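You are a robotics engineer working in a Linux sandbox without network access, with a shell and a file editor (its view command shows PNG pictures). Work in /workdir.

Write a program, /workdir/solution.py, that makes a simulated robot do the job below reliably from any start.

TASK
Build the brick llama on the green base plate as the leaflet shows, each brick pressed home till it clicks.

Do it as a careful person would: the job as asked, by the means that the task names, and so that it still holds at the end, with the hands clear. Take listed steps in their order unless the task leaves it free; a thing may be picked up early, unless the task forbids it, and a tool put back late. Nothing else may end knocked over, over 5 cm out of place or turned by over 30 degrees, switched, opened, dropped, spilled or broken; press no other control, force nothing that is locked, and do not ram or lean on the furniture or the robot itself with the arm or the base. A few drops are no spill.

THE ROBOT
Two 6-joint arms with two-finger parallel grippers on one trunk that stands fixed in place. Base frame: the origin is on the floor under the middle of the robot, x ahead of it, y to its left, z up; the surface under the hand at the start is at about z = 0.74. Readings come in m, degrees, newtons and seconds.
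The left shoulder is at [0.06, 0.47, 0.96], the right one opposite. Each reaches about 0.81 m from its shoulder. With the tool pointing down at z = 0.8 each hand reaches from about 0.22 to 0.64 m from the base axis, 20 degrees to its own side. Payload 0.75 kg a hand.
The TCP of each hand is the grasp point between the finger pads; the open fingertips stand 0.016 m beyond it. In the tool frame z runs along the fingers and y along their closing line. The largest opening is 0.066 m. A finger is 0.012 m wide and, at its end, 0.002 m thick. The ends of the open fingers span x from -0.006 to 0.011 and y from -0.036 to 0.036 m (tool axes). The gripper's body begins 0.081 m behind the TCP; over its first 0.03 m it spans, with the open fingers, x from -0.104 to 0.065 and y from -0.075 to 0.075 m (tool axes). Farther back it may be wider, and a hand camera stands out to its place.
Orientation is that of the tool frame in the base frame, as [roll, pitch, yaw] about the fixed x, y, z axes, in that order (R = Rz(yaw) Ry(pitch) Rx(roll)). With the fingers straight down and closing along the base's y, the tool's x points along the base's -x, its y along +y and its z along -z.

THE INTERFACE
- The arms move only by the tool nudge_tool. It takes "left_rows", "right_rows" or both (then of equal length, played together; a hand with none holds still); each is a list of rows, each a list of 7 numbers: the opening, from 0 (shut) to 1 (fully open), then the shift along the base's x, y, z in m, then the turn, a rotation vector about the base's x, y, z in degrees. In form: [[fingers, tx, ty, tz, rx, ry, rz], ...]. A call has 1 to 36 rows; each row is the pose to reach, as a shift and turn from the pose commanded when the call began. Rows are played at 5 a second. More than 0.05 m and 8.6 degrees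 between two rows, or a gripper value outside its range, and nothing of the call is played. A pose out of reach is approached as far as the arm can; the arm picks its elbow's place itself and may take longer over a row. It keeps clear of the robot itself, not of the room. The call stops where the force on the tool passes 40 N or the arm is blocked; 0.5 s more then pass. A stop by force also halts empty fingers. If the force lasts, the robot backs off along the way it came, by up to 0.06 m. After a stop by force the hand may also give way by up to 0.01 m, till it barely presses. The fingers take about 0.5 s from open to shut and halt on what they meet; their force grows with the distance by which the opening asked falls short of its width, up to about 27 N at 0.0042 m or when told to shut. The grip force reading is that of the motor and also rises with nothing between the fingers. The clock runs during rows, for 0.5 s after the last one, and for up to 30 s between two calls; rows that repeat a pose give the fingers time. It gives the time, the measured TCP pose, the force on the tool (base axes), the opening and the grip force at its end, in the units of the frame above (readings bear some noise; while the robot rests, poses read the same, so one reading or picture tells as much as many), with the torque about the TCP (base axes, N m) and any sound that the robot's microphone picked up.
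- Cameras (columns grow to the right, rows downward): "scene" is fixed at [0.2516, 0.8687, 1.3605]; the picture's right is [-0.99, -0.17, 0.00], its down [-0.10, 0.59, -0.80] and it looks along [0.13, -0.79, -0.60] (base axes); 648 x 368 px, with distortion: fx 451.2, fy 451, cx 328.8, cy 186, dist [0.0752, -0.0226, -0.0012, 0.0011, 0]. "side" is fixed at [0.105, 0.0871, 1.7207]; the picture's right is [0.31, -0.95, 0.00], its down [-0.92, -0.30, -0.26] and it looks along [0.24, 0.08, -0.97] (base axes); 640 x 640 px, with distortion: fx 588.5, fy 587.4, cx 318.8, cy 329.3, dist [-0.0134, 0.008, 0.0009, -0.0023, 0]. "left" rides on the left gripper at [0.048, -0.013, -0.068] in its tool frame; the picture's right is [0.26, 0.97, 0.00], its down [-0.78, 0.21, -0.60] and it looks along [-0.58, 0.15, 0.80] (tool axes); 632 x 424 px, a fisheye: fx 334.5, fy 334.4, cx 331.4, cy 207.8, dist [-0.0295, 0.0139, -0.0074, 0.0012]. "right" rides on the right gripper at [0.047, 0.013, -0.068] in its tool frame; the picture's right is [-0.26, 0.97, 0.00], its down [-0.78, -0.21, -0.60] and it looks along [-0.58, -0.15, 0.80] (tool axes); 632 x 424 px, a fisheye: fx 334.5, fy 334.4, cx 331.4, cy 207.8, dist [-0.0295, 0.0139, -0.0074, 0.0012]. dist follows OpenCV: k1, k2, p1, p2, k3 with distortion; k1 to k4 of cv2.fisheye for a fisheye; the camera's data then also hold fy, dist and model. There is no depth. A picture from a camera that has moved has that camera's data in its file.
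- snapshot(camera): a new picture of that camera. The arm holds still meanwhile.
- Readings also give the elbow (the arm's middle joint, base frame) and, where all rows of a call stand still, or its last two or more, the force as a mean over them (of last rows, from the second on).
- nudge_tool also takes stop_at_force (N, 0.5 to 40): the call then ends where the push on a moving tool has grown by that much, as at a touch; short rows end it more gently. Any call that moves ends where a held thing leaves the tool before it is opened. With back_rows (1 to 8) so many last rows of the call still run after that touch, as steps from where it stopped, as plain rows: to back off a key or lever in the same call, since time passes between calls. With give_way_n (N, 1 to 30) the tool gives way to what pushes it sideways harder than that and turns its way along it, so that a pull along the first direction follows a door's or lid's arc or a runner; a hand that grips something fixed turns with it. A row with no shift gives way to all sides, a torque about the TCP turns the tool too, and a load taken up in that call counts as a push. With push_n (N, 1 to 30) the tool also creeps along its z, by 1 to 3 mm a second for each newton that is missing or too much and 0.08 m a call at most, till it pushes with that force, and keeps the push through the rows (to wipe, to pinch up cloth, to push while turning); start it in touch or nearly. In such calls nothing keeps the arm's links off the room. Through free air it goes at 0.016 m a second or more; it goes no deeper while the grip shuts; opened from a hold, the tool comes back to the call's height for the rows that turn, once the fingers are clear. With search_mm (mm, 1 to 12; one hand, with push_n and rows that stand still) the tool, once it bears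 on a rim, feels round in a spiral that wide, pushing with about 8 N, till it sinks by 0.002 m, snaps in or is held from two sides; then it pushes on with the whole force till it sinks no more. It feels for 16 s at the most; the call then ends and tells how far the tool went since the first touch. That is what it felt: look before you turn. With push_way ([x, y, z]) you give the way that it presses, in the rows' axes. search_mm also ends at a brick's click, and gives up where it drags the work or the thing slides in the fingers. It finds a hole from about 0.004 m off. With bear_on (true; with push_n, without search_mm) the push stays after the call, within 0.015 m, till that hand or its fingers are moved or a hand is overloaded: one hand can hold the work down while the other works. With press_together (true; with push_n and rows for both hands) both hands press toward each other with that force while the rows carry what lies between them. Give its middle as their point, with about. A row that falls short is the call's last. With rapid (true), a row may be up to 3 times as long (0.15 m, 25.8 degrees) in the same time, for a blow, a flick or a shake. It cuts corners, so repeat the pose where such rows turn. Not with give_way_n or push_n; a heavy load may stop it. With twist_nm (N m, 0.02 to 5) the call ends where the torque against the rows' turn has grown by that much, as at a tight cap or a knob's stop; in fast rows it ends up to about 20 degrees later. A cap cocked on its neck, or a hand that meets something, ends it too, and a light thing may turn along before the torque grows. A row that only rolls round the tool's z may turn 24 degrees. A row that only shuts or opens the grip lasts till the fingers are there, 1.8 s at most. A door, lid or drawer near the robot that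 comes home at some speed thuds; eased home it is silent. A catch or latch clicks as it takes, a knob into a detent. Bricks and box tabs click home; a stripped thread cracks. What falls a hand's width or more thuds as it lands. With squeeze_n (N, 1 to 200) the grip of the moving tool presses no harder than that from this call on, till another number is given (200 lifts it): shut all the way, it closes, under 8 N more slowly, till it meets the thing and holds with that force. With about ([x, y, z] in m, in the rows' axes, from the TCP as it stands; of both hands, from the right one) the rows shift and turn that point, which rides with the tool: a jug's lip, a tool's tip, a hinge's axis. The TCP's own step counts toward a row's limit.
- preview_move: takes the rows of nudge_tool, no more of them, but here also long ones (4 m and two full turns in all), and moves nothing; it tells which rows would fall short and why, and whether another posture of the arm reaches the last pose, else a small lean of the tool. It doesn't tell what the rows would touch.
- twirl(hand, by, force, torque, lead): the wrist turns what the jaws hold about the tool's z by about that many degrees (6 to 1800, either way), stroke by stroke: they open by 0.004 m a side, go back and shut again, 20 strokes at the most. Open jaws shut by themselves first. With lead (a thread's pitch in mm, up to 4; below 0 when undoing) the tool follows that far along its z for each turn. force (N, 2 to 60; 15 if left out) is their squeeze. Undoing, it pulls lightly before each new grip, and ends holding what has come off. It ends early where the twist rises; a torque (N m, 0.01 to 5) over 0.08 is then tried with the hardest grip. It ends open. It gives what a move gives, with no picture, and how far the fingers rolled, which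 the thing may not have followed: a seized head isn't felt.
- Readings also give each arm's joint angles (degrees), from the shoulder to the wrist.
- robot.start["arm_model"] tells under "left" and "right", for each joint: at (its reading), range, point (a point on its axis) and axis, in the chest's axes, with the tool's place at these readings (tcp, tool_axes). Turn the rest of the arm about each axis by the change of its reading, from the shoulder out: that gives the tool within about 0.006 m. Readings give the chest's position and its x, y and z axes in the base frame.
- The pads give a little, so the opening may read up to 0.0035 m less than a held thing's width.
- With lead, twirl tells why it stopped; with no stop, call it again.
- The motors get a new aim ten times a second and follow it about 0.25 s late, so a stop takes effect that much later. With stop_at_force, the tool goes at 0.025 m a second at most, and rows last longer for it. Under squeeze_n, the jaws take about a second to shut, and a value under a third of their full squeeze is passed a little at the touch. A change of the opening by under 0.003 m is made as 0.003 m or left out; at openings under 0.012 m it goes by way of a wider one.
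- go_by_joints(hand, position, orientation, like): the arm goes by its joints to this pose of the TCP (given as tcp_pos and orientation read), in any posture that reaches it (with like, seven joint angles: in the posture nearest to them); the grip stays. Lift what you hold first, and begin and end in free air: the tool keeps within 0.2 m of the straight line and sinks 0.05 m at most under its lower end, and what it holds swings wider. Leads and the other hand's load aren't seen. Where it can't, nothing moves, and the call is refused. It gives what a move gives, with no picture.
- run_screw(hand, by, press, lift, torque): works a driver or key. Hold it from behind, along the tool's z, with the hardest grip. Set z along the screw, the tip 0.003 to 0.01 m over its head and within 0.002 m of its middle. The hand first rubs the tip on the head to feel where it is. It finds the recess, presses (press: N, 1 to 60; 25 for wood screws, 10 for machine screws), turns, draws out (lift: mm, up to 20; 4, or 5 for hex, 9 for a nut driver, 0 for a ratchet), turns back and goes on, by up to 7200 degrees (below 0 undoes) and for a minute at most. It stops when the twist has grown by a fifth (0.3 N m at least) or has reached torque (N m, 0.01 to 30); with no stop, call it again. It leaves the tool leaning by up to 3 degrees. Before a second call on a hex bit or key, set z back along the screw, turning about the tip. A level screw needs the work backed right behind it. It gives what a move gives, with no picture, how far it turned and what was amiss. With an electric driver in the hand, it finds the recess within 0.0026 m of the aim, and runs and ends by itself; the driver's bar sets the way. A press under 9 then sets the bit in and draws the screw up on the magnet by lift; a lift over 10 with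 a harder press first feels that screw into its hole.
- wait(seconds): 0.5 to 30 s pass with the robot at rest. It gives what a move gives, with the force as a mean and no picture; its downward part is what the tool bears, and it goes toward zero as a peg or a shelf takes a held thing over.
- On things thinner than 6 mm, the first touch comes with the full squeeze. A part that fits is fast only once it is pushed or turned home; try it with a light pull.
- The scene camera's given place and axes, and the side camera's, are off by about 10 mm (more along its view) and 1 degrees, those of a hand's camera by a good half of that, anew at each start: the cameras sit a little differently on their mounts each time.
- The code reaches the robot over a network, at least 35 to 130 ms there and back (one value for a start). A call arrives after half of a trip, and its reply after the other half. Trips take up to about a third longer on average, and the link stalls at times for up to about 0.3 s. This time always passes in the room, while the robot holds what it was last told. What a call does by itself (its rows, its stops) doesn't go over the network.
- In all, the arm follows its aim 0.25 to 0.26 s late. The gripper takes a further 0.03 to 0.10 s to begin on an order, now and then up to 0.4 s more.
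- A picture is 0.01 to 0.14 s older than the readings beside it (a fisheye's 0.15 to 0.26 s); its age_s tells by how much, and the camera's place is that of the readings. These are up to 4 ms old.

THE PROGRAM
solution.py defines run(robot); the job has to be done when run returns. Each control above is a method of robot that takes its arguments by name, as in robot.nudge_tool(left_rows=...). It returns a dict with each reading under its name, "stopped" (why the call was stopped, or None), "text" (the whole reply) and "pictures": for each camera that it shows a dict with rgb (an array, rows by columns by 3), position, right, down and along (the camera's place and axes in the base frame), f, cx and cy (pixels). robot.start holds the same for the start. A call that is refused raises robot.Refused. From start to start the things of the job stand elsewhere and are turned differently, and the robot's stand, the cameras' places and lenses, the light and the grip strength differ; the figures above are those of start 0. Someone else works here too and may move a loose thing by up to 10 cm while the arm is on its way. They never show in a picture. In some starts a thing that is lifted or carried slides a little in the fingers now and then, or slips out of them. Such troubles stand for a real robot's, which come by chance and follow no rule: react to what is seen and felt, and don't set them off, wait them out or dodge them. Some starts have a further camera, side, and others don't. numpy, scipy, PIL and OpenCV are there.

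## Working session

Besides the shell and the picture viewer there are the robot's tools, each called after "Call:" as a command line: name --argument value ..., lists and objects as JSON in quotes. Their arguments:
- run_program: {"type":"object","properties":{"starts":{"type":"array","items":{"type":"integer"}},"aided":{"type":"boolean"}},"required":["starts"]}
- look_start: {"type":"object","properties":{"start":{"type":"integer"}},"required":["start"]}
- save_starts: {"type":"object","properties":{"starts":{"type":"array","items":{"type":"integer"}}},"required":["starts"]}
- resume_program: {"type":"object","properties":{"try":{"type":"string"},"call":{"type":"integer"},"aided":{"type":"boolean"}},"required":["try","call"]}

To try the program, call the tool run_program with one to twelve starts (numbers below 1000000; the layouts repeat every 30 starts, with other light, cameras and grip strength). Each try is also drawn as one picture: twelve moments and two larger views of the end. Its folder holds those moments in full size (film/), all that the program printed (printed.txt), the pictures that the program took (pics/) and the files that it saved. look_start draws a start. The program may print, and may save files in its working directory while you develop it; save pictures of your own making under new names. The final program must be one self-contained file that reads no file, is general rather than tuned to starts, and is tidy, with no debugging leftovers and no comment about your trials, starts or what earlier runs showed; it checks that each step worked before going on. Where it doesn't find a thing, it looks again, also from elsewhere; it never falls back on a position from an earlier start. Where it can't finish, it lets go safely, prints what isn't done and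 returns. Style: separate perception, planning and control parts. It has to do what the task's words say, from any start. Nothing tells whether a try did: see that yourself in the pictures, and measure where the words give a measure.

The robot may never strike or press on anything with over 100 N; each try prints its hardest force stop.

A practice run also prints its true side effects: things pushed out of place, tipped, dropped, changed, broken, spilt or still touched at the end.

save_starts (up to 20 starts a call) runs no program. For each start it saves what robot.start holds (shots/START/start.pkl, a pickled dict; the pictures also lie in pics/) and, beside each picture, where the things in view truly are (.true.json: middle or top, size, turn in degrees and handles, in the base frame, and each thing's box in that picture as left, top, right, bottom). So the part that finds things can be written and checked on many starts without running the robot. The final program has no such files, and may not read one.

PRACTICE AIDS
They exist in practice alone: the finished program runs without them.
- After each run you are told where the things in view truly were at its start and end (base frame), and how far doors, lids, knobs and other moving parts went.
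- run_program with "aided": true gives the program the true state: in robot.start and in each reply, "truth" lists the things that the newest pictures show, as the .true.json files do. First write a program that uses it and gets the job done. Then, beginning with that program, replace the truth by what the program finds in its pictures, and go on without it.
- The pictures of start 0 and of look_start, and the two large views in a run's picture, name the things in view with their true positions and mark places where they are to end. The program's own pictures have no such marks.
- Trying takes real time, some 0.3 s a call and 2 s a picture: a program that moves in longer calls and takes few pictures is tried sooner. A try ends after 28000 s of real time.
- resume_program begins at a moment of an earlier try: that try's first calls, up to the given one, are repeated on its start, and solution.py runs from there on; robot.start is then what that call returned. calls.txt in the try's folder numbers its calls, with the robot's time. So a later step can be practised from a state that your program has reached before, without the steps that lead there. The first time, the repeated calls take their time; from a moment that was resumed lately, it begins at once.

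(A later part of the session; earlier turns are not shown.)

```bash
cd /workdir && cat src/h_arm.py src/i_build.py
```

```text
# =============================================================================
# Control
# =============================================================================

class Mishap(Exception):
    """Something did not go as planned; the scene has to be looked at again."""


class Arm:
    """One arm with its camera. It moves to true poses in spite of its joints' slop and offsets."""

    SLOP = np.array([0.15, 1.15, 0.4, 0.15, 0.15, 0.15]) * DEG
    STILL = np.array([0.02, 0.03, 0.03, 0.08, 0.05, 0.1]) * DEG
    RUN_IN = np.array([0.5, 0.7, 0.7, 1.0, 1.0, 1.0]) * DEG

    def __init__(self, robot, side):
        self.robot, self.side = robot, side
        self.kinematics = Kinematics(robot.start, side)
        self.read(robot.start)
        self.nominal = inv(self.kinematics.tool(self.angles)) @ camera_pose(robot.start["pictures"][side])
        self.eye = Eye(self.kinematics, self.nominal)
        self.lag = np.zeros(6)
        self.opening = FULL_GAP

    def read(self, reply):
        turn = Rotation.from_euler("xyz", reply[f"{self.side}_orientation"], degrees=True).as_matrix()
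        self.angles = self.kinematics.angles(pose(reply[f"{self.side}_tcp_pos"], turn))
        self.gap = reply[f"{self.side}_finger_gap"]
        self.reply = reply

    @property
    def tool(self):
        return self.eye.tool(self.angles)

    def snapshot(self):
        return self.robot.snapshot(camera=self.side)["pictures"][self.side]

    def picture(self, data, angles, gap):
        tool = self.eye.tool(angles)
        return Picture(data, self.eye.camera(angles), [solid @ inv(tool) for solid in finger_solids(gap)])

    def look(self):
        return self.picture(self.snapshot(), self.angles, self.gap)

    def play(self, aims, **options):
        """Sends the motors' aims through these joint angles; tells whether it got through."""
        start = self.angles + self.lag
        before = previous = self.kinematics.tool(start)
        poses = []
        for a, b in zip([start, *aims], aims):
            goal = self.kinematics.tool(b)
            count = strides(previous, goal, 0.045, 8 * DEG)
            poses += [self.kinematics.tool(a + (b - a) * (k + 1) / count) for k in range(count)]
            previous = goal
        for first in range(0, len(poses), 36):
            batch = poses[first:first + 36]
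            rows = [[self.opening / FULL_GAP, *(p - before)[:3, 3], *rotvec(p[:3, :3] @ before[:3, :3].T) / DEG]
                    for p in batch]
            self.read(self.robot.nudge_tool(**{f"{self.side}_rows": rows}, **options))
            if self.reply["stopped"]:
                self.lag = np.zeros(6)
                return False
            before = batch[-1]
        self.lag = aims[-1] - self.angles
        return True

    def lead(self, path):
        """Motor aims for a path of true joint angles: each joint is led by its slop, taken up before it turns."""
        aims, here, lag = [], self.angles, self.lag
        for goal in np.array(path) - self.eye.offsets:
            moves = abs(goal - here) > self.STILL
            new_lag = np.where(moves, self.SLOP * np.sign(goal - here), lag)
            if (abs(new_lag - lag) > self.SLOP)[1:3].any():
                aims.append(here + new_lag)
            here, lag = np.where(moves, goal, here), new_lag
            aims.append(here + lag)
        return aims

    def follow(self, path, ease=(0.45, 0.15, 0, 0), **options):
        """Moves through true joint angles, slowing toward the last."""
        before = path[-2] if len(path) > 1 else self.angles + self.eye.offsets
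        aims = self.lead([*path[:-1], *(path[-1] + share * (before - path[-1]) for share in ease)])
        if not self.play(aims, **options):
            raise Mishap(f"the {self.side} arm was stopped: {self.reply['stopped']}")
        expected = aims[-1] - (path[-1] - self.eye.offsets)
        self.lag = np.where(abs(expected) > 0.99 * self.SLOP, expected, np.clip(self.lag, -self.SLOP, self.SLOP))

    def straight(self, goal, stride=0.015):
        self.follow(self.kinematics.line(self.tool, goal, stride))

    def land(self, goal, origin):
        """Comes to the goal from the shift origin, with a slight turn that keeps every joint sliding to the end."""
        angles = self.kinematics.angles(goal)
        turns = grid(*[np.array([-1.2, -0.7, -0.35, 0.35, 0.7, 1.2]) * DEG] * 3)
        runs = np.c_[np.tile(-origin, (len(turns), 1)), turns] @ np.linalg.inv(self.kinematics.jacobian(angles)).T
        unfit = (np.log(abs(runs) / self.RUN_IN + 1e-9) ** 2).sum(1) + 100 * (runs[:, 1] < 0)
        run = runs[unfit.argmin()]
        path = self.kinematics.line(self.tool, self.kinematics.tool(angles - run), 0.012)
        self.follow([*path, path[-1], angles], ease=(1, 0.9, 0.7, 0.45, 0.2, 0, 0))

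    def grip(self, opening, rows=3):
        self.opening = min(opening, FULL_GAP)
        lag = self.lag
        self.play([self.angles + lag] * rows)

    def press(self, force, **options):
        """Pushes straight down with that force; tells whether something clicked."""
        read, true = (self.kinematics.jacobian(self.angles + errors) for errors in (0, self.eye.offsets))
        way = unit((read @ np.linalg.solve(true, np.r_[-UP, 0, 0, 0]))[:3])
        self.play([self.angles + self.lag] * 5, push_n=force, push_way=way.tolist(), **options)
        return "click" in self.reply["text"]


# Spots on the table from which each hand's camera surveys it, with the heading of the hand in degrees.
SURVEY = {"right": [(0.36, -0.19, 20), (0.57, -0.13, 0), (0.50, 0.02, 35), (0.33, 0.00, -20)],
          "left": [(0.33, 0.14, 20), (0.46, 0.12, -35), (0.58, 0.16, -10), (0.53, 0.35, 15), (0.34, 0.37, -25)]}
PARKING = {"left": pose((0.30, 0.47, 1.0), tool_axes(0, 0)), "right": pose((0.30, -0.47, 1.0), tool_axes(0, 0))}


@dataclass(eq=False)
class Load:
    """The brick between the fingers: its kind, its pose in the tool frame, and all that rides with it."""

    kind: Kind
    place: np.ndarray
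    width: float
    parts: list

    def points(self):
        return np.concatenate([apply(self.place @ place, box_skin(shape.box[[0, -1]].T, 17 * MM))
                               for shape, place in self.parts])


class Builder:
    """Carries out the planner's moves, checking each by sight and feel."""

    def __init__(self, robot):
        self.arms = {side: Arm(robot, side) for side in ("left", "right")}
        self.scene = Scene()
        self.planner = Planner(self.scene, {side: arm.kinematics for side, arm in self.arms.items()})
        self.arm = None
        self.load = None

    def travel(self, goal):
        arm, load = self.arm, self.load
        room = Room(self.scene, model=load is None or len(load.parts) == 1)
        gap = load.width if load else max(arm.gap, arm.opening)
        arm.follow(room.route(arm.kinematics, arm.tool, goal, gap, load and load.points()))

    def use(self, side):
        """Makes one arm the working one, with the other out of its way."""
        if self.arm is not self.arms[side]:
            self.arm = self.arms["left" if side == "right" else "right"]
            self.travel(PARKING[self.arm.side])
            self.arm = self.arms[side]

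    def viewpoint(self, side, spot, heading, distance=0.22):
        """A clear pose within reach from which the camera looks down on a spot, or None."""
        arm, room = self.arms[side], Room(self.scene)
        sight = arm.nominal[:3, 3] + arm.nominal[:3, :3] @ unit(np.array([0, -0.28, 1])) * distance
        for turn, lean in grid([0, -25, 25, -50, 50], np.arange(-15, 31, 5)) * DEG:
            axes = tool_axes(heading + turn, lean)
            tool = pose(spot - axes @ sight, axes)
            if arm.kinematics.reaches(tool, 15 * MM) and room.clearance(arm.kinematics, tool, FULL_GAP) > 25 * MM:
                return tool
        return None

    def survey_with(self, side):
        """Takes one hand's survey pictures, finds its camera's mount from the fingers in them, and calibrates it."""
        self.use(side)
        arm, taken = self.arm, []
        for number, (x, y, heading) in enumerate(SURVEY[side]):
            tool = self.viewpoint(side, np.array([x, y, BOARD_Z]), heading * DEG)
            if tool is not None:
                arm.opening = FULL_GAP * (0.8 if number % 2 else 1)
                self.travel(tool)
                taken.append((arm.snapshot(), arm.angles, arm.gap))
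        arm.eye.mount = fit_mount([(data, gap) for data, _, gap in taken], arm.nominal)[0]
        shots = [Shot(arm.eye, angles, arm.picture(data, angles, gap)) for data, angles, gap in taken]
        for shot in shots:
            shot.things = find_things(shot.picture, KINDS + [PLATE], shot.picture.eye[:3, 3] + [0.07, 0, 0], 0.22)
        calibrate(shots)
        return shots

    def survey(self):
        self.scene.heights[:] = BOARD_Z + 0.04
        shots = [shot for side in SURVEY for shot in self.survey_with(side)]
        self.misfit = calibrate(shots)
        self.scene.map_table([shot.picture for shot in shots])
        plates = [(thing, shot) for shot in shots for thing in shot.things
                  if thing.kind == PLATE and self.scene.plausible(thing)]
        plates.sort(key=lambda entry: -entry[0].evidence)
        if plates:
            self.scene.locate_plate([shot.picture for _, shot in plates[:3]], [plates[0][0].place])
        for shot in shots:
            self.scene.learn(self.scene.masked(shot.picture), [t for t in shot.things if t.kind != PLATE])
        return shots

    def seize(self, tool, width, room):
        """Brings the open fingers along their length to a tool pose and shuts them on something of that width."""
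        arm = self.arm
        arm.opening = room.opening(arm.kinematics, [tool, backed(tool, 15 * MM)], width) or width + 7 * MM
        arm.land(tool, -12 * MM * tool[:3, 2])
        if norm(difference(tool, arm.tool)[:3]) > 2.5 * MM:
            arm.land(tool, -12 * MM * tool[:3, 2])
        arm.grip(0, rows=5)

    def pick(self, move):
        """Picks the loose brick up; tells whether it was still where the move takes it to be."""
        arm, scene, kind = self.arm, self.scene, move.brick.kind
        arm.opening = min(move.grasp.width + 20 * MM, FULL_GAP)
        self.travel(backed(move.place @ move.grasp.tool, PICK_HOVER))
        picture = arm.look()
        scene.look_over(picture, move.place[:3, 3], 0.06 + kind.shape.half[0])
        brick = min((t for t in scene.loose if t.kind == kind), key=lambda t: norm(t.middle - move.brick.middle), default=None)
        place = brick and kind.shape.turned_like(brick.place, move.place)
        if brick is None or norm(difference(move.place, place) / np.repeat([8 * MM, 10 * DEG], 3)) > 1:
            scene.look_over(picture, move.place[:3, 3], 0.16)
            return False
        self.seize(place @ move.grasp.tool, move.grasp.width, Room(scene, [brick]))
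        scene.loose.remove(brick)
        self.load = Load(kind, inv(arm.tool) @ place, move.grasp.width, [(kind.shape, np.eye(4))])
        self.check_grip()
        arm.straight(raised(arm.tool, PLACE_HOVER))
        return True

    def check_grip(self):
        if abs(self.arm.gap + 1 * MM - self.load.width) > 4 * MM + 0:
            raise Mishap(f"the {self.load.kind} is not in the fingers")

    def see_load(self):
        """Takes a picture, finds the held brick in it, and gives the picture with that brick in the way."""
        arm, load = self.arm, self.load
        self.check_grip()
        picture = arm.look()
        fit = fit_held(picture, load.kind, arm.tool, arm.tool @ load.place)
        self.qualities = [fit.quality()]
        if fit.quality() > 0.25:
            load.place = inv(arm.tool) @ fit.place
        return picture.behind([hull_planes(apply(arm.tool @ load.place, load.kind.shape.box))])

    def holding(self, place):
        """The tool pose that puts the held brick at that place."""
        return place @ inv(self.load.place)

    def release(self, room):
        arm = self.arm
        arm.grip(room.opening(arm.kinematics, [arm.tool], self.load.width) or self.load.width + 7 * MM)
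        self.load = None
        arm.straight(raised(arm.tool, PLACE_HOVER))

    def put_down(self, move):
        arm, scene = self.arm, self.scene
        self.travel(raised(self.holding(move.goal), PLACE_HOVER))
        if not move.grasp.skew:
            self.see_load()
        arm.land(self.holding(raised(move.goal, 0.5 * MM)), 10 * MM * UP)
        brick = Thing(self.load.kind, move.goal, evidence=20, view=0.5)
        self.release(Room(scene))
        scene.loose.append(brick)

    def carry_plate(self, move):
        arm, scene, step = self.arm, self.scene, move.step
        arm.opening = min(move.grasp.width + 20 * MM, FULL_GAP)
        self.travel(backed(move.place @ move.grasp.tool, PICK_HOVER))
        if not scene.locate_plate([arm.look()], [scene.plate]):
            raise Mishap("the plate is not where it was")
        others = [other for other in scene.built if other is not step]
        self.seize(scene.plate @ step.place @ move.grasp.tool, move.grasp.width, Room(scene, built=others))
        parts = [(shape, inv(step.place) @ place) for shape, place in model_parts(scene.built)]
        self.load = Load(step.kind, inv(arm.tool) @ scene.plate @ step.place, move.grasp.width, parts)
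        self.check_grip()
        arm.straight(raised(arm.tool, PLACE_HOVER))
        self.travel(raised(self.holding(move.goal), PLACE_HOVER))
        self.see_load()
        arm.land(self.holding(move.goal), 10 * MM * UP)
        scene.plate = move.goal @ inv(step.place)
        self.release(Room(scene, built=others))

    def misalignment(self, step):
        """Looks at the held brick and the llama; gives the shift and turn from the brick's seat to the brick."""
        fit = fit_model(self.see_load(), self.scene.built, self.scene.plate)
        self.qualities.append(fit.quality())
        if fit.quality() < 0.3:
            raise Mishap("the plate is not where it was")
        self.scene.plate = fit.place
        return difference(fit.place @ step.place, self.arm.tool @ self.load.place)

    def attach(self, move):
        arm, scene, step = self.arm, self.scene, move.step
        beside = [other for other in scene.built if other.layer == step.layer and abs(other.middle - step.middle) < 2.6]
        away = sum(np.sign(step.middle - other.middle) for other in beside) * 3 * MM * scene.plate[:3, 0]
        self.travel(shifted(self.holding(raised(move.goal, PLACE_HOVER)), away))
        if not scene.locate_plate([self.see_load()], [scene.plate]):
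            raise Mishap("the plate is not where it was")
        for _ in range(4):
            arm.land(self.holding(raised(scene.plate @ step.place, STUD_HEIGHT + 2.5 * MM)), 9 * MM * UP + away)
            error = self.misalignment(step)
            if norm(error[:2]) + abs(error[5]) * step.kind.shape.half[0] < 0.8 * MM:
                break
        clicked = arm.press(22, search_mm=3)
        error = self.misalignment(step)
        if not clicked:
            raise Mishap("no click")
        self.release(Room(scene))
        scene.built.append(step)

    def carry_out(self, move):
        self.use(move.side)
        if move.brick is None:
            self.carry_plate(move)
        elif self.pick(move):
            self.attach(move) if move.step else self.put_down(move)
```

```bash
cd /workdir && cat src/a_geometry.py src/b_kit.py
```

```text
"""Builds the brick llama of the leaflet on the green base plate.

The file has five parts: geometry, the kit, perception, planning and control.
Poses are 4x4 matrices; lengths are in metres and angles in radians.
"""
import copy
from collections import Counter
from dataclasses import dataclass, field, replace
from functools import lru_cache
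from itertools import islice

import cv2
import numpy as np
from scipy.optimize import least_squares
from scipy.spatial import ConvexHull
from scipy.spatial.transform import Rotation

# =============================================================================
# Geometry
# =============================================================================

MM = 0.001
DEG = np.pi / 180
UP = np.array([0.0, 0.0, 1.0])


def rot(vector):
    return cv2.Rodrigues(np.asarray(vector, float))[0]


def rotvec(matrix):
    return Rotation.from_matrix(matrix[:3, :3]).as_rotvec()


def pose(position=(0, 0, 0), turn=(0, 0, 0)):
    """A pose from a position and a rotation vector or matrix."""
    result = np.eye(4)
    result[:3, :3] = turn if np.ndim(turn) == 2 else rot(turn)
    result[:3, 3] = position
    return result


def flat_pose(x, y, z, yaw):
    return pose((x, y, z), (0, 0, yaw))


def flat_poses(rows):
    """A stack of poses from rows of x, y, z and yaw."""
    result = np.tile(np.eye(4), (len(rows), 1, 1))
    result[:, :3, :3] = Rotation.from_rotvec(rows[:, 3:] * UP).as_matrix()
    result[:, :3, 3] = rows[:, :3]
    return result


def inv(a):
    return pose(-a[:3, :3].T @ a[:3, 3], a[:3, :3].T)


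def apply(a, points):
    """Points moved by a pose, or by each of a stack of poses."""
    moved = np.asarray(points) @ np.swapaxes(a[..., :3, :3], -1, -2)
    return moved + (a[:3, 3] if a.ndim == 2 else a[:, None, :3, 3])


def shifted(a, shift):
    return pose(a[:3, 3] + shift, a[:3, :3])


def raised(a, height):
    return shifted(a, height * UP)


def difference(a, b):
    """Shift and turn, in the axes of a, that lead from a to b."""
    step = inv(a) @ b
    return np.r_[step[:3, 3], rotvec(step)]


def between(a, b, share):
    turn = rot(share * rotvec(b[:3, :3] @ a[:3, :3].T))
    return pose(a[:3, 3] + share * (b[:3, 3] - a[:3, 3]), turn @ a[:3, :3])


def strides(a, b, shift, turn=7 * DEG):
    """How many steps of at most this shift and turn lead from one pose to another."""
    step = difference(a, b)
    return int(max(norm(step[:3]) / shift, norm(step[3:]) / turn)) + 1


def yaw_of(a):
    return np.arctan2(a[1, 0], a[0, 0])


def tilt_of(a):
    return np.arccos(np.clip(a[2, 2], -1, 1))


def wrap(angle):
    return (angle + np.pi) % (2 * np.pi) - np.pi


def norm(vectors):
    return np.linalg.norm(vectors, axis=-1)


def unit(vectors):
    return vectors / (norm(vectors)[..., None] + 1e-12)


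def grid(*axes):
    return np.stack(np.meshgrid(*axes, indexing="ij"), -1).reshape(-1, len(axes))


def hull_planes(corners):
    """The faces of a convex solid as rows (normal, offset), negative inside."""
    return np.unique(ConvexHull(corners).equations.round(7), axis=0)


def outside(points, planes):
    """About how far points lie outside a convex solid; negative inside."""
    return (points @ planes[:, :3].T + planes[:, 3]).max(-1)


def tool_axes(heading, lean):
    """The tool with its fingers down, leaning their tips toward the heading."""
    return rot((0, 0, heading)) @ rot((0, -lean, 0)) @ np.diag([-1.0, 1.0, -1.0])


class Kinematics:
    """An arm as waist, shoulder, elbow and a roll-pitch-roll wrist."""

    FLANGE = np.array([[0.0, 0.0, 1.0], [0.0, 1.0, 0.0], [-1.0, 0.0, 0.0]])

    def __init__(self, start, side):
        model = start["arm_model"][side]
        chest = pose(start["chest position"], np.array(start["chest axes"]).T)
        real = [i for i, (low, high) in enumerate(model["range"]) if high > low]
        points = apply(chest, model["point"])[real]
        tool = chest @ pose(model["tcp"], rotvec(np.array(model["tool_axes"]).T))
        self.shoulder = points[1]
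        self.upper = norm(points[2] - points[1])
        self.fore = norm(points[4] - points[2])
        self.hand = norm(tool[:3, 3] - points[4])
        angles = self.angles(tool)
        axes = (np.array(model["axis"]) @ chest[:3, :3].T)[real]
        signs = np.sign((self.jacobian(angles)[3:].T * axes).sum(1))
        room = (np.array(model["range"]) - np.array(model["at"])[:, None])[real] * DEG
        self.limits = np.sort(angles[:, None] + signs[:, None] * room, axis=1)

    def wrist(self, tool):
        return tool[..., :3, 3] - self.hand * tool[..., :3, 2]

    def elbow(self, angles):
        return self.shoulder + self.upper * (rot((0, 0, angles[0])) @ rot((0, angles[1], 0)))[:, 0]

    def slack(self, tool):
        """How much farther the arm could stretch before it is nearly straight or the shoulder is at its stop."""
        to = self.wrist(tool) - self.shoulder
        out, up = norm(to[..., :2]), to[..., 2]
        lowest = 2.2 * DEG - self.limits[1, 1]
        at_stop = self.fore - np.hypot(out - self.upper * np.cos(lowest), up - self.upper * np.sin(lowest))
        straight = self.upper + self.fore - 8 * MM - norm(to)
        return np.minimum(straight, np.where((up < out * np.tan(lowest)) & (out > self.upper), at_stop, np.inf))

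    def angles(self, tool):
        to = self.wrist(tool) - self.shoulder
        a, b = self.upper, self.fore
        bend = np.arccos(np.clip((to @ to - a * a - b * b) / (2 * a * b), -1, 1))
        waist = np.arctan2(to[1], to[0])
        lift = -np.arctan2(to[2], np.hypot(to[0], to[1])) - np.arctan2(b * np.sin(bend), a + b * np.cos(bend))
        w = (rot((0, 0, waist)) @ rot((0, lift + bend, 0))).T @ tool[:3, :3] @ self.FLANGE.T
        return np.array([waist, lift, bend, np.arctan2(w[1, 0], -w[2, 0]),
                         np.arccos(np.clip(w[0, 0], -1, 1)), np.arctan2(w[0, 1], w[0, 2])])

    def tool(self, angles):
        upper = rot((0, 0, angles[0])) @ rot((0, angles[1], 0))
        fore = upper @ rot((0, angles[2], 0))
        hand = fore @ rot((angles[3], 0, 0)) @ rot((0, angles[4], 0)) @ rot((angles[5], 0, 0))
        place = self.shoulder + self.upper * upper[:, 0] + self.fore * fore[:, 0] + self.hand * hand[:, 0]
        return pose(place, hand @ self.FLANGE)

    def jacobian(self, angles):
        here = self.tool(angles)
        columns = [self.tool(angles + 1e-5 * step) for step in np.eye(6)]
        return np.array([np.r_[(c - here)[:3, 3], rotvec(c[:3, :3] @ here[:3, :3].T)] for c in columns]).T / 1e-5

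    def line(self, start, goal, stride=0.03):
        """Joint angles along a straight line between two tool poses."""
        count = strides(start, goal, stride)
        return np.array([self.angles(between(start, goal, (k + 1) / count)) for k in range(count)])

    def arc(self, start, goal, stride=0.035):
        """Joint angles in even steps from one set to another."""
        stations = [self.tool(angles) for angles in np.linspace(start, goal, 7)]
        count = sum(strides(a, b, stride / 6, 1.2 * DEG) for a, b in zip(stations, stations[1:])) // 6
        return np.linspace(start, goal, max(count, int(abs(goal - start).max() / (10 * DEG)) + 1) + 1)[1:]

    def reaches(self, tool, slack):
        if self.slack(tool) < slack:
            return False
        angles = self.angles(tool)
        margin = np.minimum(angles - self.limits[:, 0], self.limits[:, 1] - angles)
        return margin[1] > 2 * DEG and margin[[0, 2, 3, 4, 5]].min() > 8 * DEG and angles[4] > 9 * DEG


# =============================================================================
# The kit: shapes of the bricks, the leaflet's llama and the robot's hand
# =============================================================================

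PITCH = 16 * MM
BRICK_HEIGHT = 19.2 * MM
PLATE_HEIGHT = 6.4 * MM
STUD_HEIGHT = 4.4 * MM
STUD_RADIUS = 4.7 * MM
HOLE_RADIUS = 2.75 * MM
SLOPE_LIP = 4 * MM
TABLE_Z = 0.740
BOARD_Z = 0.746

EDGE, HOLE, RIM, FOOT = range(4)


@dataclass(eq=False)
class Outline:
    """Points on the edges of a thing, and the convex solids that may hide them."""

    points: np.ndarray
    tangents: np.ndarray
    outward: np.ndarray
    kinds: np.ndarray
    owners: np.ndarray
    solids: list = field(default_factory=list)

    @classmethod
    def of(cls, points, tangents, outward, kind):
        spread = [np.broadcast_to(v, points.shape) for v in (tangents, outward)]
        return cls(points, *spread, np.full(len(points), kind), np.zeros(len(points), int))

    @classmethod
    def line(cls, a, b, kind=EDGE, outward=(0, 0, 0), spacing=2.5 * MM):
        count = max(1, int(norm(b - a) / spacing))
        share = (np.arange(count)[:, None] + 0.5) / count
        return cls.of(a + share * (b - a), unit(b - a), outward, kind)

    @classmethod
    def ring(cls, centre, radius, count, kind):
        angle = np.arange(count) * 2 * np.pi / count
        out = np.c_[np.cos(angle), np.sin(angle), 0 * angle]
        return cls.of(centre + radius * out, np.cross(UP, out), out, kind)

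    @classmethod
    def joined(cls, pieces):
        columns = zip(*[(p.points, p.tangents, p.outward, p.kinds, p.owners + i) for i, p in enumerate(pieces)])
        return cls(*map(np.concatenate, columns), [s for p in pieces for s in p.solids])

    def moved(self, by):
        turn = by[:3, :3].T
        return Outline(apply(by, self.points), self.tangents @ turn, self.outward @ turn, self.kinds,
                       self.owners, [s @ inv(by) for s in self.solids])

    def only(self, which):
        return Outline(self.points[which], self.tangents[which], self.outward[which], self.kinds[which],
                       self.owners[which], self.solids)


class Shape:
    """A brick with its origin under its middle and x along its length; a slope falls toward +x."""

    def __init__(self, length, width, form="box"):
        self.form = form
        self.height = PLATE_HEIGHT if form == "plate" else BRICK_HEIGHT
        self.half = np.array([length, width]) * PITCH / 2 - 0.15 * MM
        self.turns = 1 if form == "slope" else 4 if length == width else 2
        cells = grid(np.arange(length) - (length - 1) / 2, np.arange(width) - (width - 1) / 2) * PITCH
        cells = cells[cells[:, 0] < 0] if form == "slope" else cells
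        self.studs = np.c_[cells, np.full(len(cells), self.height)]
        self.corners, pieces = self.cylinder() if form == "round" else self.prism()
        for stud in self.studs:
            top = stud + STUD_HEIGHT * UP
            pieces += [Outline.ring(top, HOLE_RADIUS, 10, HOLE), Outline.ring(top, STUD_RADIUS, 12, RIM),
                       Outline.ring(stud, STUD_RADIUS, 12, FOOT)]
        self.planes = hull_planes(self.corners)
        self.outline = Outline.joined(pieces)
        self.outline.owners[:] = 0
        self.outline.solids = [self.planes]
        self.sketch = self.outline.only(slice(None, None, 2))
        self.middle = self.height / 2 * UP
        self.box = grid(*np.c_[-self.half, self.half], [0, self.height + STUD_HEIGHT])
        inner = grid(*[np.linspace(3 * MM - h, h - 3 * MM, int(h / (3 * MM))) for h in self.half],
                     np.linspace(3 * MM, self.height - 2 * MM, 3))
        self.filling = inner[outside(inner, self.planes) < -1.5 * MM]

    def cylinder(self):
        rings = [Outline.ring(z * UP, self.half[0], 36, EDGE) for z in (0, self.height)]
        return np.concatenate([ring.points[::2] for ring in rings]), rings

    def prism(self):
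        (a, b), h = self.half, self.height
        front = [(a, SLOPE_LIP), (0, h)] if self.form == "slope" else [(a, h)]
        profile = [(-a, 0), (a, 0), *front, (-a, h)]
        corners = np.array([[x, y, z] for y in (-b, b) for x, z in profile])
        n = len(profile)
        pairs = [pair for i in range(n) for pair in ((i, (i + 1) % n), (n + i, n + (i + 1) % n), (i, n + i))]
        return corners, [Outline.line(corners[i], corners[j]) for i, j in pairs]

    def alike(self):
        """The turns after which the brick looks the same."""
        return [flat_pose(0, 0, 0, 2 * np.pi * k / self.turns) for k in range(self.turns)]

    def turned_like(self, place, other):
        """Of the poses that look like place, the one that is turned most like the other."""
        return max((place @ turn for turn in self.alike()), key=lambda p: (p[:3, :3] * other[:3, :3]).sum())

    def resting(self, turn):
        """The pose of the brick, so turned, with its middle over the origin and its lowest point at z = 0."""
        lowest = (np.r_[self.corners, self.studs + STUD_HEIGHT * UP] @ turn[2]).min()
        return pose(np.r_[-turn[:2] @ self.middle, -lowest], turn)

    def fallen(self):
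        """The ways in which the brick can lie on a side or on its studs."""
        turns = [(90, 0, 0), (180, 0, 0)] + [(0, -90, 0)] * (self.turns < 4)
        turns += [(-90, 0, 0), (0, 135, 0)] * (self.form == "slope")
        return [self.resting(rot(np.array(turn) * DEG)) for turn in turns]


SHAPES = {"2x2": Shape(2, 2), "2x3": Shape(3, 2), "2x6": Shape(6, 2), "1x2": Shape(2, 1),
          "slope": Shape(2, 2, "slope"), "round": Shape(2, 2, "round"), "plate": Shape(10, 4, "plate")}


@dataclass(frozen=True)
class Kind:
    colour: str
    form: str

    @property
    def shape(self):
        return SHAPES[self.form]

    def __str__(self):
        return f"{self.colour} {self.form}"


@dataclass(frozen=True)
class Step:
    """A brick of the llama: its middle in studs from the plate's tail end, its layer and its turn.

    It is held and pressed that many studs along its length from its middle, over what bears it.
    """

    kind: Kind
    middle: float
    layer: int
    degrees: int = 0
    held_at: float = 0

    @property
    def place(self):
        return flat_pose((self.middle - 5) * PITCH, 0, PLATE_HEIGHT + self.layer * BRICK_HEIGHT, self.degrees * DEG)


PLATE = Kind("green", "plate")
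LLAMA = [
    Step(Kind("brown", "2x2"), 6, 0), Step(Kind("brown", "2x2"), 2, 0),
    Step(Kind("white", "2x2"), 2, 1), Step(Kind("white", "2x2"), 6, 1),
    Step(Kind("white", "2x6"), 4, 2),
    Step(Kind("red", "2x2"), 4, 3), Step(Kind("white", "slope"), 2, 3, 180, held_at=-0.3),
    Step(Kind("white", "2x3"), 6.5, 3, held_at=-0.5), Step(Kind("yellow", "round"), 4, 4),
    Step(Kind("pink", "2x2"), 7, 4), Step(Kind("white", "2x2"), 7, 5),
    Step(Kind("beige", "2x3"), 7.5, 6, held_at=-0.5),
    Step(Kind("brown", "1x2"), 6.5, 7, 90), Step(Kind("white", "slope"), 8, 7, held_at=-0.3),
]
KINDS = list(dict.fromkeys(step.kind for step in LLAMA))


def model_parts(steps):
    """The plate and the bricks of these steps, as shapes with their poses on the plate."""
    return [(PLATE.shape, np.eye(4))] + [(step.kind.shape, step.place) for step in steps]


def model_outline(steps):
    return Outline.joined([shape.outline.moved(place) for shape, place in model_parts(steps)])


# A finger in the tool frame, in mm, with y counted outward from its gripping face.
FINGER_EDGES = [((8.4, 0.4, 16), (-0.3, 0.3, 16), (0, -1, 0)),
                ((-0.3, 0.3, 16), (-13.6, 4.0, -20), (-1, -1, 0)),
                ((9.5, 2.5, 16), (16.5, 18.5, -20), (1, 1, 1))]
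FINGER_SECTIONS = [(16, (-0.5, 9.5), (0, 2.5)), (-20, (-14, 17), (2.5, 18.5)), (-72, (-35, 34), (0, 43))]
FULL_GAP = 66 * MM
FINGERTIP = np.array([4.0, 0.0, 16.0]) * MM
# The rest of the hand as boxes, in mm: finger rail, brackets, camera and wrist.
HAND_BOXES = [((-40, 40), (-76, 76), (-130, -76)), ((-104, 65), (-32, 32), (-140, -81)),
              ((32, 66), (-28, 28), (-81, -58)), ((-40, 40), (-40, 40), (-240, -140))]


def at_finger(points_mm, gap, sign):
    return (np.asarray(points_mm, float) * MM + [0, gap / 2, 0]) * [1, sign, 1]


def finger_outline(gap):
    lines = [Outline.line(*at_finger([a, b], gap, sign), HOLE, np.multiply(out, [1, sign, 1]), 2 * MM)
             for sign in (-1, 1) for a, b, out in FINGER_EDGES]
    return Outline.joined(lines)


def finger_solids(gap):
    sections = [grid(xs, ys, [z]) for z, xs, ys in FINGER_SECTIONS]
    return [hull_planes(at_finger(np.r_[a, b], gap, sign))
            for sign in (-1, 1) for a, b in zip(sections, sections[1:])]


def box_skin(ranges, spacing):
    """Points on the surface of a box that is given by its ranges along x, y and z."""
    points = grid(*[np.linspace(low, high, int((high - low) / spacing) + 2) for low, high in ranges])
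    return points[(np.isclose(points, points.min(0)) | np.isclose(points, points.max(0))).any(1)]


@lru_cache
def hand_points(gap):
    """Points on the hand in the tool frame, each with the room that it is to keep around it."""
    heights, xs, ys = (np.array(column)[::-1] for column in zip(*FINGER_SECTIONS))
    finger = np.concatenate([grid(*[np.linspace(*[np.interp(z, heights, span[:, end]) for end in (0, 1)], count)
                                    for span, count in ((xs, 3), (ys, 2))], [z])
                             for z in (16, 12, 8, 4, 0, -6, -12, -20, -32, -45, -58, -72)])
    fingers = np.concatenate([at_finger(finger, gap, sign) for sign in (-1, 1)])
    body = np.concatenate([box_skin(box, 24) for box in HAND_BOXES]) * MM
    points = np.r_[fingers, body]
    return points, np.interp(-points[:, 2], [0, 60 * MM], [0, 6 * MM])
```

```bash
cd /workdir && cat src/c_fit.py src/d_detect.py
```

```text
# =============================================================================
# Perception
# =============================================================================

def sample(image, pixels):
    """The image's values at fractional pixels; zero outside it."""
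    flat = pixels.reshape(-1, 2).astype(np.float32)
    padded = np.r_[flat, np.zeros((1024 - len(flat) % 1024, 2), np.float32)].reshape(-1, 1024, 2)
    values = cv2.remap(image, padded, None, cv2.INTER_LINEAR, borderMode=cv2.BORDER_CONSTANT)
    return values.reshape(-1, *image.shape[2:])[:len(flat)].reshape(pixels.shape[:-1] + image.shape[2:])


def hidden(points, eye, planes, margin=-0.3 * MM):
    """Which points a convex solid, grown by the margin, hides from the eye."""
    here = points @ planes[:, :3].T + planes[:, 3] - margin
    there = planes[:, :3] @ eye + planes[:, 3] - margin
    with np.errstate(divide="ignore", invalid="ignore"):
        crossing = here / (here - there)
    enters = np.where(here > 0, np.where(there < 0, crossing, 2), 0).max(1)
    leaves = np.where((here <= 0) & (there > 0), crossing, 1).min(1)
    return enters < leaves


def facing(outline, eye):
    """The part of an outline that its own thing does not hide from the eye."""
    clear = (outline.kinds != FOOT) | ((outline.outward * unit(eye - outline.points)).sum(1) > 0.25)
    for planes in outline.solids:
        clear[clear] = ~hidden(outline.points[clear], eye, planes)
    return outline.only(clear)


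def camera_pose(data):
    return pose(data["position"], rotvec(np.array([data["right"], data["down"], data["along"]]).T))


# Colours as red, blue and brightness against the play board's, in the terms of hue_of.
PALETTE = {"board": (0, 0, 0), "white": (0.23, -0.22, 0.06), "beige": (0.33, -0.47, 0), "pink": (0.70, 0.02, -0.04),
           "brown": (0.54, -0.41, -0.27), "red": (1.30, -0.21, -0.32), "yellow": (0.57, -1.35, -0.05),
           "green": (-0.66, -0.73, -0.10), "black": (0.23, -0.20, -0.45), "teal": (-0.40, -0.20, 0)}


def hue_of(rgb):
    red, green, blue = np.moveaxis(np.log(np.asarray(rgb, float) + 8), -1, 0)
    return np.stack([red - green, blue - green, 0.3 * green], -1)


def board_hue(data):
    """The hue of the blue play board, which tells the camera's colour cast."""
    hues = hue_of(np.asarray(data["rgb"])[::4, ::4]).reshape(-1, 3)
    hue = np.array([-0.28, 0.2, 1.42])
    for width in (0.2, 0.12):
        alike = hues[norm(hues - hue) < width]
        hue = np.median(alike, 0) if len(alike) > 200 else hue
    return hue


class Picture:
    """A picture of a hand's fisheye camera, taken from a pose, with the solids that are in the way."""

    def __init__(self, data, eye, blockers=(), cast=None):
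        self.focal = np.array([data["f"], data["fy"]])
        self.centre = np.array([data["cx"], data["cy"]])
        self.distortion = np.r_[np.array(data["dist"])[::-1], 1]
        self.image = cv2.GaussianBlur(np.asarray(data["rgb"], np.float32), (0, 0), 0.7)
        self.size = np.array(self.image.shape[1::-1])
        self.eye = eye
        self.blockers = list(blockers)
        self.cast = board_hue(data) if cast is None else cast

    def behind(self, solids):
        """The same picture with more in the way."""
        other = copy.copy(self)
        other.blockers = self.blockers + list(solids)
        return other

    def colours(self, rgb):
        distances = norm((hue_of(rgb) - self.cast)[..., None, :] - np.array(list(PALETTE.values())))
        return np.array(list(PALETTE))[distances.argmin(-1)]

    def project(self, points):
        local = (points - self.eye[:3, 3]) @ self.eye[:3, :3]
        radius = np.hypot(local[..., 0], local[..., 1]) + 1e-12
        angle = np.minimum(np.arctan2(radius, local[..., 2]), 1.4)
        scale = angle * np.polyval(self.distortion, angle * angle) / radius
        return local[..., :2] * scale[..., None] * self.focal + self.centre

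    def rays(self, pixels):
        offset = (pixels - self.centre) / self.focal
        angle = bent = norm(offset) + 1e-12
        for _ in range(8):
            angle = bent / np.polyval(self.distortion, angle * angle)
        local = np.concatenate([offset * (np.sin(angle) / bent)[..., None], np.cos(angle)[..., None]], -1)
        return local @ self.eye[:3, :3].T

    def on_plane(self, pixels, z):
        rays = self.rays(pixels)
        return self.eye[:3, 3] + rays * ((z - self.eye[2, 3]) / np.minimum(rays[..., 2], -1e-3))[..., None]

    def shows(self, points, margin=1 * MM):
        """Which points are in the frame and not behind a blocker."""
        pixels = self.project(points)
        clear = ((pixels > 4) & (pixels < self.size - 5)).all(-1)
        for planes in self.blockers:
            clear[clear] = ~hidden(points[clear], self.eye[:3, 3], planes, margin)
        return clear

    def visible(self, outline, place):
        """The part of an outline that can be seen when its thing is at that place."""
        seen = facing(outline, apply(inv(place), self.eye[:3, 3]))
        return seen.only(self.shows(apply(place, seen.points)))

    def across(self, outline, place):
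        """The pixels of an outline and the directions across its edges there, pointing outward."""
        pixels = self.project(apply(place, outline.points))
        along = unit(self.project(apply(place, outline.points + 1e-4 * outline.tangents)) - pixels)
        out = self.project(apply(place, outline.points + 1e-4 * outline.outward)) - pixels
        normals = along[..., ::-1] * [-1, 1]
        return pixels, normals * np.where((out * normals).sum(-1) < 0, -1, 1)[..., None]

    def find_edges(self, pixels, normals, kinds, reach):
        """How far along each normal the picture's nearest strong edge lies, and its clearness from 0 to 1."""
        steps = np.arange(-reach - 1, reach + 1.01, 0.5)
        line = pixels[:, None] + steps[None, :, None] * normals[:, None]
        aside = (normals[:, ::-1] * [-1, 1])[:, None]
        profile = sum(sample(self.image, line + k * aside) for k in (-1, 0, 1)) / 3
        profile /= profile.mean((1, 2), keepdims=True) + 20
        strength = edge_strength(profile[:, 2:] - profile[:, :-2], kinds[:, None])
        steps = steps[2:-2]
        before, here, after = strength[:, :-2], strength[:, 1:-1], strength[:, 2:]
        peaks = np.where((here >= before) & (here > after), np.maximum(here, 0), 0)
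        best = np.arange(len(pixels)), np.argmax(peaks * np.exp(-(steps / reach) ** 2), 1)
        curve = np.minimum(before[best] - 2 * here[best] + after[best], -1e-6)
        offsets = steps[best[1]] + np.clip(0.25 * (before[best] - after[best]) / curve, -0.5, 0.5)
        return offsets, clearness(peaks[best])


def edge_strength(change, kinds):
    """A hole is darker than what is around it and a stud's rim is brighter; other edges may be either."""
    brighter = change.mean(-1)
    return np.where(kinds == HOLE, brighter, np.where(kinds == RIM, -brighter, np.sqrt((change ** 2).mean(-1))))


def clearness(strength):
    strength = np.maximum(strength, 0)
    return strength ** 2 / (strength ** 2 + 0.04 ** 2)


EDGE_TRUST = np.array([1.0, 1.0, 0.6, 0.3])
CHANCE = 0.3


@dataclass
class Fit:
    """Where an outline fits, how sure that is, and how well each of its visible points agrees."""

    place: np.ndarray
    information: np.ndarray
    seen: Outline
    agreement: np.ndarray

    def quality(self, which=slice(None)):
        trust = EDGE_TRUST[self.seen.kinds[which]]
        return float(trust @ self.agreement[which] / (trust.sum() + 3))

    def evidence(self):
        return float(EDGE_TRUST[self.seen.kinds] @ (self.agreement - CHANCE))


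def spread(shift, height, tilt, turn):
    """The information matrix of a guess that is off by about these mm and degrees."""
    return np.diag(np.r_[np.array([shift, shift, height]) * MM, np.array([tilt, tilt, turn]) * DEG] ** -2.0)


def fit_outline(views, guess, prior, reaches=(6, 4, 3, 2, 2)):
    """Moves a guessed pose till the outline lies on the edges of the pictures; views are (picture, outline)."""
    place = guess
    for reach in reaches:
        found = []
        for picture, outline in views:
            seen = picture.visible(outline, place)
            pixels, normals = picture.across(seen, place)
            offsets, clear = picture.find_edges(pixels, normals, seen.kinds, reach)
            found.append((picture, seen, normals, (pixels * normals).sum(1) + offsets, clear))
        for width in (0.5, 0.33, 0.25):
            information, pull, agreement = prior.copy(), prior @ difference(place, guess), []
            for picture, seen, normals, goal, clear in found:
                points = apply(place, seen.points)
                at, *nudged = [(picture.project(points + 1e-5 * step) * normals).sum(1)
                               for step in (np.zeros(3), *place[:3, :3].T)]
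                slope = (np.array(nudged) - at).T * 1e5
                slope = np.c_[slope, np.cross(seen.points, slope)]
                error = goal - at
                weight = clear * EDGE_TRUST[seen.kinds] / (1 + (error / (width * reach)) ** 2) ** 2 / (reach / 2) ** 2
                information += slope.T @ (slope * weight[:, None])
                pull += slope.T @ (weight * error)
                agreement.append(clear * np.exp(-error ** 2))
            step = np.linalg.solve(information, pull)
            place = place @ pose(step[:3], step[3:])
    seen = found[0][1] if len(found) == 1 else Outline.joined([entry[1] for entry in found])
    return Fit(place, information, seen, np.concatenate(agreement))


def fit_among(picture, outline, expected, guesses, prior):
    """The best fit that starts from the expected pose or from the most promising of a stack of guesses."""
    seen = picture.visible(outline, expected)
    seen = seen.only(slice(None, None, len(seen.points) // 250 + 1))
    _, normals = picture.across(seen, expected)
    pixels = picture.project(apply(guesses, seen.points))
    soft = cv2.GaussianBlur(picture.image, (0, 0), 1.3)
    outer, inner = (sample(soft, pixels + step * normals) for step in (2, -2))
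    change = (outer - inner) / ((outer + inner).mean(-1, keepdims=True) + 40)
    scores = clearness(edge_strength(change, seen.kinds)) @ EDGE_TRUST[seen.kinds]
    starts = [expected, *guesses[np.argsort(-scores)[:2]]]
    return max((fit_outline([(picture, outline)], start, prior) for start in starts), key=Fit.evidence)


def fit_mount(shots, nominal):
    """The camera's pose on the hand, from pictures of the dark fingers; shots are (picture data, gap)."""
    views = [(Picture(data, nominal), finger_outline(gap)) for data, gap in shots]
    steps = np.arange(-14, 14.1, 2) * MM
    shifts = grid(steps, steps, steps)
    places = np.tile(np.eye(4), (len(shifts), 1, 1))
    places[:, :3, 3] = shifts
    score = -(norm(shifts) / (60 * MM)) ** 2
    for picture, outline in views:
        pixels, normals = picture.across(outline.only(slice(None, None, 2)), places)
        light = np.log(picture.image.max(2) + 10)
        score += np.clip(sample(light, pixels + 6 * normals) - sample(light, pixels - 6 * normals), -0.5, 0.5).mean(1)
    fits = [fit_outline(views, places[i], spread(5, 5, 0.5, 0.5), (8, 5, 3, 2, 2)) for i in np.argsort(-score)[:6]]
    best = max(fits, key=Fit.quality)
    return inv(best.place) @ nominal, best.quality()


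AREA = np.array([[0.20, -0.42], [0.72, 0.58]])


class Overhead:
    """A picture redrawn from straight above, one pixel to the mm, for matching outlines against its edges."""

    WAYS = 16

    def __init__(self, picture, low, high, floor):
        self.picture, self.low, self.floor = picture, low, floor
        self.z = floor + BRICK_HEIGHT
        xs, ys = (np.arange(a, b, 0.5 * MM) for a, b in zip(low, high))
        points = grid(xs, ys, [self.z]).reshape(len(xs), len(ys), 3)
        self.image = cv2.pyrDown(sample(picture.image, picture.project(points)))
        rough = points[::8, ::8]
        clear = picture.shows(rough.reshape(-1, 3), 2 * MM).reshape(rough.shape[:2])
        self.clear = cv2.resize(clear.astype(np.float32), self.image.shape[1::-1]) > 0.99
        level = cv2.blur(self.image.mean(2), (7, 7))[..., None] + 20
        dx, dy = (cv2.Sobel(self.image, cv2.CV_32F, *order) / (6 * level) for order in ((0, 1), (1, 0)))
        xx, yy, xy = (dx * dx).mean(2), (dy * dy).mean(2), (dx * dy).mean(2)
        self.size = np.sqrt(xx + yy)
        self.way = 0.5 * np.arctan2(2 * xy, xx - yy)
        self.way += np.pi * (np.cos(self.way) * dx.mean(2) + np.sin(self.way) * dy.mean(2) < 0)
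        self.weight = clearness(self.size) * (self.size / (cv2.dilate(self.size, np.ones((3, 3))) + 1e-6)) ** 2
        self.responses = self.edge_responses()

    def edge_responses(self):
        """For each direction, where an edge brightens toward it, and then where one runs across it at all."""
        signed = [cv2.dilate(self.weight * np.maximum(np.cos(self.way - angle), 0) ** 6, np.ones((3, 3)))
                  for angle in (np.arange(self.WAYS) * 2 * np.pi / self.WAYS).astype(np.float32)]
        either = np.maximum(signed, np.roll(signed, self.WAYS // 2, 0))
        return np.concatenate([signed, either]).astype(np.float32) * self.clear - np.float32(CHANCE) * self.clear

    def spots(self):
        """Places with edges in more than one direction, the strongest first."""
        weight = self.weight * self.clear
        total, cos, sin = (cv2.GaussianBlur(weight * part, (0, 0), 9)
                           for part in (1, np.cos(2 * self.way), np.sin(2 * self.way)))
        busy = total - np.hypot(cos, sin)
        peaks = np.argwhere((busy == cv2.dilate(busy, np.ones((21, 21)))) & (busy > 0.03))
        return self.low + peaks[np.argsort(-busy[tuple(peaks.T)])] * MM

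    def flatten(self, points):
        eye = self.picture.eye[:3, 3]
        rays = points - eye
        return (eye[:2] + rays[:, :2] * ((self.z - eye[2]) / rays[:, 2:]) - self.low) / MM

    def match(self, shape, place, radius):
        """The best level shift of a brick from a place, by up to the radius, and its score."""
        seen = facing(shape.sketch, apply(inv(place), self.picture.eye[:3, 3])).moved(place)
        pixels = self.flatten(seen.points)
        along, out = (self.flatten(seen.points + 1e-4 * v) - pixels for v in (seen.tangents, seen.outward))
        normals = along[:, ::-1] * [-1, 1]
        flip = ((normals * out).sum(1) < 0) ^ (seen.kinds == RIM)
        ways = np.round((np.arctan2(normals[:, 1], normals[:, 0]) / np.pi + flip) * self.WAYS / 2).astype(int)
        maps = ways % self.WAYS + self.WAYS * np.isin(seen.kinds, (EDGE, FOOT))
        steps = np.arange(-int(radius / MM), int(radius / MM) + 1, 2)
        rows, columns = (np.clip(np.round(pixels[:, k, None]).astype(int) + steps, 0, self.clear.shape[k] - 1)
                         for k in (0, 1))
        values = self.responses[maps[:, None, None], rows[:, :, None], columns[:, None, :]]
        scores = np.tensordot(EDGE_TRUST[seen.kinds], values, 1)
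        best = np.unravel_index(np.argmax(scores), scores.shape)
        return scores[best], shifted(place, np.r_[steps[list(best)] * MM, 0])

    def search(self, shape, spot, radius, rest=np.eye(4)):
        """The poses of a shape near a spot with their scores, the best first."""
        stride = min(10 * DEG, 2.5 * MM / norm(shape.half))
        span = 2 * np.pi / (shape.turns if abs(rest[2, 2]) > 0.99 else 1)
        yaws = np.linspace(0, span, int(span / stride), endpoint=False)
        matches = [self.match(shape, flat_pose(*spot, self.floor, yaw) @ rest, radius) for yaw in yaws]
        return sorted(matches, key=lambda match: -match[0])

    def colours_near(self, spot):
        row, column = ((spot - self.low) / MM).astype(int)
        window = np.s_[max(row - 14, 0):row + 15, max(column - 14, 0):column + 15]
        names, counts = np.unique(self.picture.colours(self.image[window][self.clear[window]]), return_counts=True)
        return set(names[counts > 50])


@dataclass(eq=False)
class Thing:
    """A brick or the plate as a picture showed it; view is 1 where it was seen whole, near and from above."""

    kind: Kind
    place: np.ndarray
    quality: float = 1.0
    evidence: float = 0.0
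    view: float = 1.0

    @property
    def middle(self):
        return apply(self.place, self.kind.shape.middle)

    @property
    def upright(self):
        return tilt_of(self.place) < 35 * DEG

    def gap_to(self, points):
        return outside(apply(inv(self.place), points), self.kind.shape.planes)

    def overlaps(self, other):
        if norm(self.middle - other.middle) > norm(self.kind.shape.half) + norm(other.kind.shape.half):
            return False
        level = shifted(other.place, (self.middle - other.middle) * UP)
        return (self.gap_to(apply(level, other.kind.shape.filling)) < 0).mean() > 0.08


def judged(picture, kind, fit):
    """A fit as a thing, weighed by how well its edges and its colour agree with the picture."""
    shape = kind.shape
    filling = apply(fit.place, shape.filling)
    clear = picture.shows(filling)
    colours = picture.colours(sample(picture.image, picture.project(filling[clear])))
    purity = (colours == kind.colour).sum() / max(clear.sum(), 1)
    trust = EDGE_TRUST[fit.seen.kinds]
    evidence = fit.evidence() - trust.sum() * max(0.9 - purity, 0)
    sight = picture.eye[:3, 3] - fit.place[:3, 3]
    view = clear.mean() ** 2 * min(0.15 / norm(sight), 1) * min(unit(sight)[2] / 0.75, 1)
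    return Thing(kind, fit.place, fit.quality() * min(purity / 0.9, 1), evidence, view)


def refined(picture, kind, place, doubt=(3, 5, 5, 5)):
    """A roughly placed thing, fitted to the picture; the doubt is as for spread."""
    scale = picture.focal[0] / norm(place[:3, 3] - picture.eye[:3, 3]) * MM
    first = np.clip(3 * scale, 4, 10)
    turn = np.kron(np.eye(2), place[:3, :3])
    fit = fit_outline([(picture, kind.shape.outline)], place, turn.T @ spread(*doubt) @ turn,
                      (first, 0.65 * first, 3, 2, 2))
    return judged(picture, kind, fit)


def find_things(picture, kinds, centre, radius, fallen=False, floor=BOARD_Z):
    """The things of these kinds in a square of the table; with fallen, also bricks that lie on a side."""
    low, high = np.maximum(centre[:2] - radius, AREA[0]), np.minimum(centre[:2] + radius, AREA[1])
    if min(high - low) < 0.04:
        return []
    overhead = Overhead(picture, low, high, floor)
    found = []
    for spot in overhead.spots()[:40]:
        if any(t.quality > 0.5 and t.gap_to(np.r_[spot, t.middle[2]]) < 8 * MM for t in found):
            continue
        colours = overhead.colours_near(spot)
        guesses = []
        for kind in (kind for kind in kinds if kind.colour in colours):
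            shape = kind.shape
            for rest in [np.eye(4)] + (shape.fallen() if fallen and kind != PLATE else []):
                matches = overhead.search(shape, spot, norm(shape.half) + 4 * MM, rest)
                guesses += [(score, kind, place) for score, place in matches[:1] if score > 0]
        guesses.sort(key=lambda guess: -guess[0])
        found += [refined(picture, kind, place) for score, kind, place in guesses[:5] if score > 0.4 * guesses[0][0]]
    return apart([thing for thing in found if thing.evidence > 3], lambda thing: thing.evidence)


def apart(things, merit):
    """Of things that would fill the same room, the one with the most merit."""
    kept = []
    for thing in sorted(things, key=merit, reverse=True):
        if not any(other.overlaps(thing) or thing.overlaps(other) for other in kept):
            kept.append(thing)
    return kept


def fit_held(picture, kind, tool, expected):
    """A brick between the pads, where it may have slid along them or turned about their closing line."""
    pads = tool @ pose(FINGERTIP - [0, 0, 5 * MM])
    slides = grid(np.arange(-8, 9, 2) * MM, np.arange(-6, 9, 2) * MM, np.arange(-20, 21, 4) * DEG)
    guesses = pads @ np.array([pose((x, 0, z), (0, turn, 0)) for x, z, turn in slides]) @ inv(pads) @ expected
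    sizes = np.r_[3 * MM, 0.7 * MM, 3 * MM, 1 * DEG, 5 * DEG, (5 if kind.form == "round" else 1) * DEG]
    turn = np.kron(np.eye(2), tool[:3, :3].T @ expected[:3, :3])
    return fit_among(picture, kind.shape.outline, expected, guesses, turn.T @ np.diag(sizes ** -2.0) @ turn)


def fit_model(picture, built, expected):
    """The plate with the bricks on it, standing within a few mm of where it is expected."""
    steps = np.arange(-4.5, 5, 1.5) * MM
    guesses = expected @ flat_poses(grid(steps, steps, [0], np.array([-2, 0, 2]) * DEG))
    return fit_among(picture, model_outline(built), expected, guesses, spread(3, 1.5, 0.5, 2))


def find_model(pictures, built, guesses):
    """The fit of the plate and its bricks that the pictures bear out best, up to some studs from a guess."""
    views = [(picture, model_outline(built)) for picture in pictures]

    def fit_at(place):
        return fit_outline(views, place, spread(2, 1.5, 0.5, 1.5), (4, 2, 2))

    best = max((fit_at(fit_model(pictures[0], built, guess).place) for guess in guesses), key=Fit.evidence)
    for _ in range(4):
        beside = [fit_at(best.place @ pose((x * PITCH, y * PITCH, 0))) for x, y in ((1, 0), (-1, 0), (0, 1), (0, -1))]
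        better = max(beside, key=Fit.evidence)
        if better.evidence() <= best.evidence():
            break
        best = better
    return best
```

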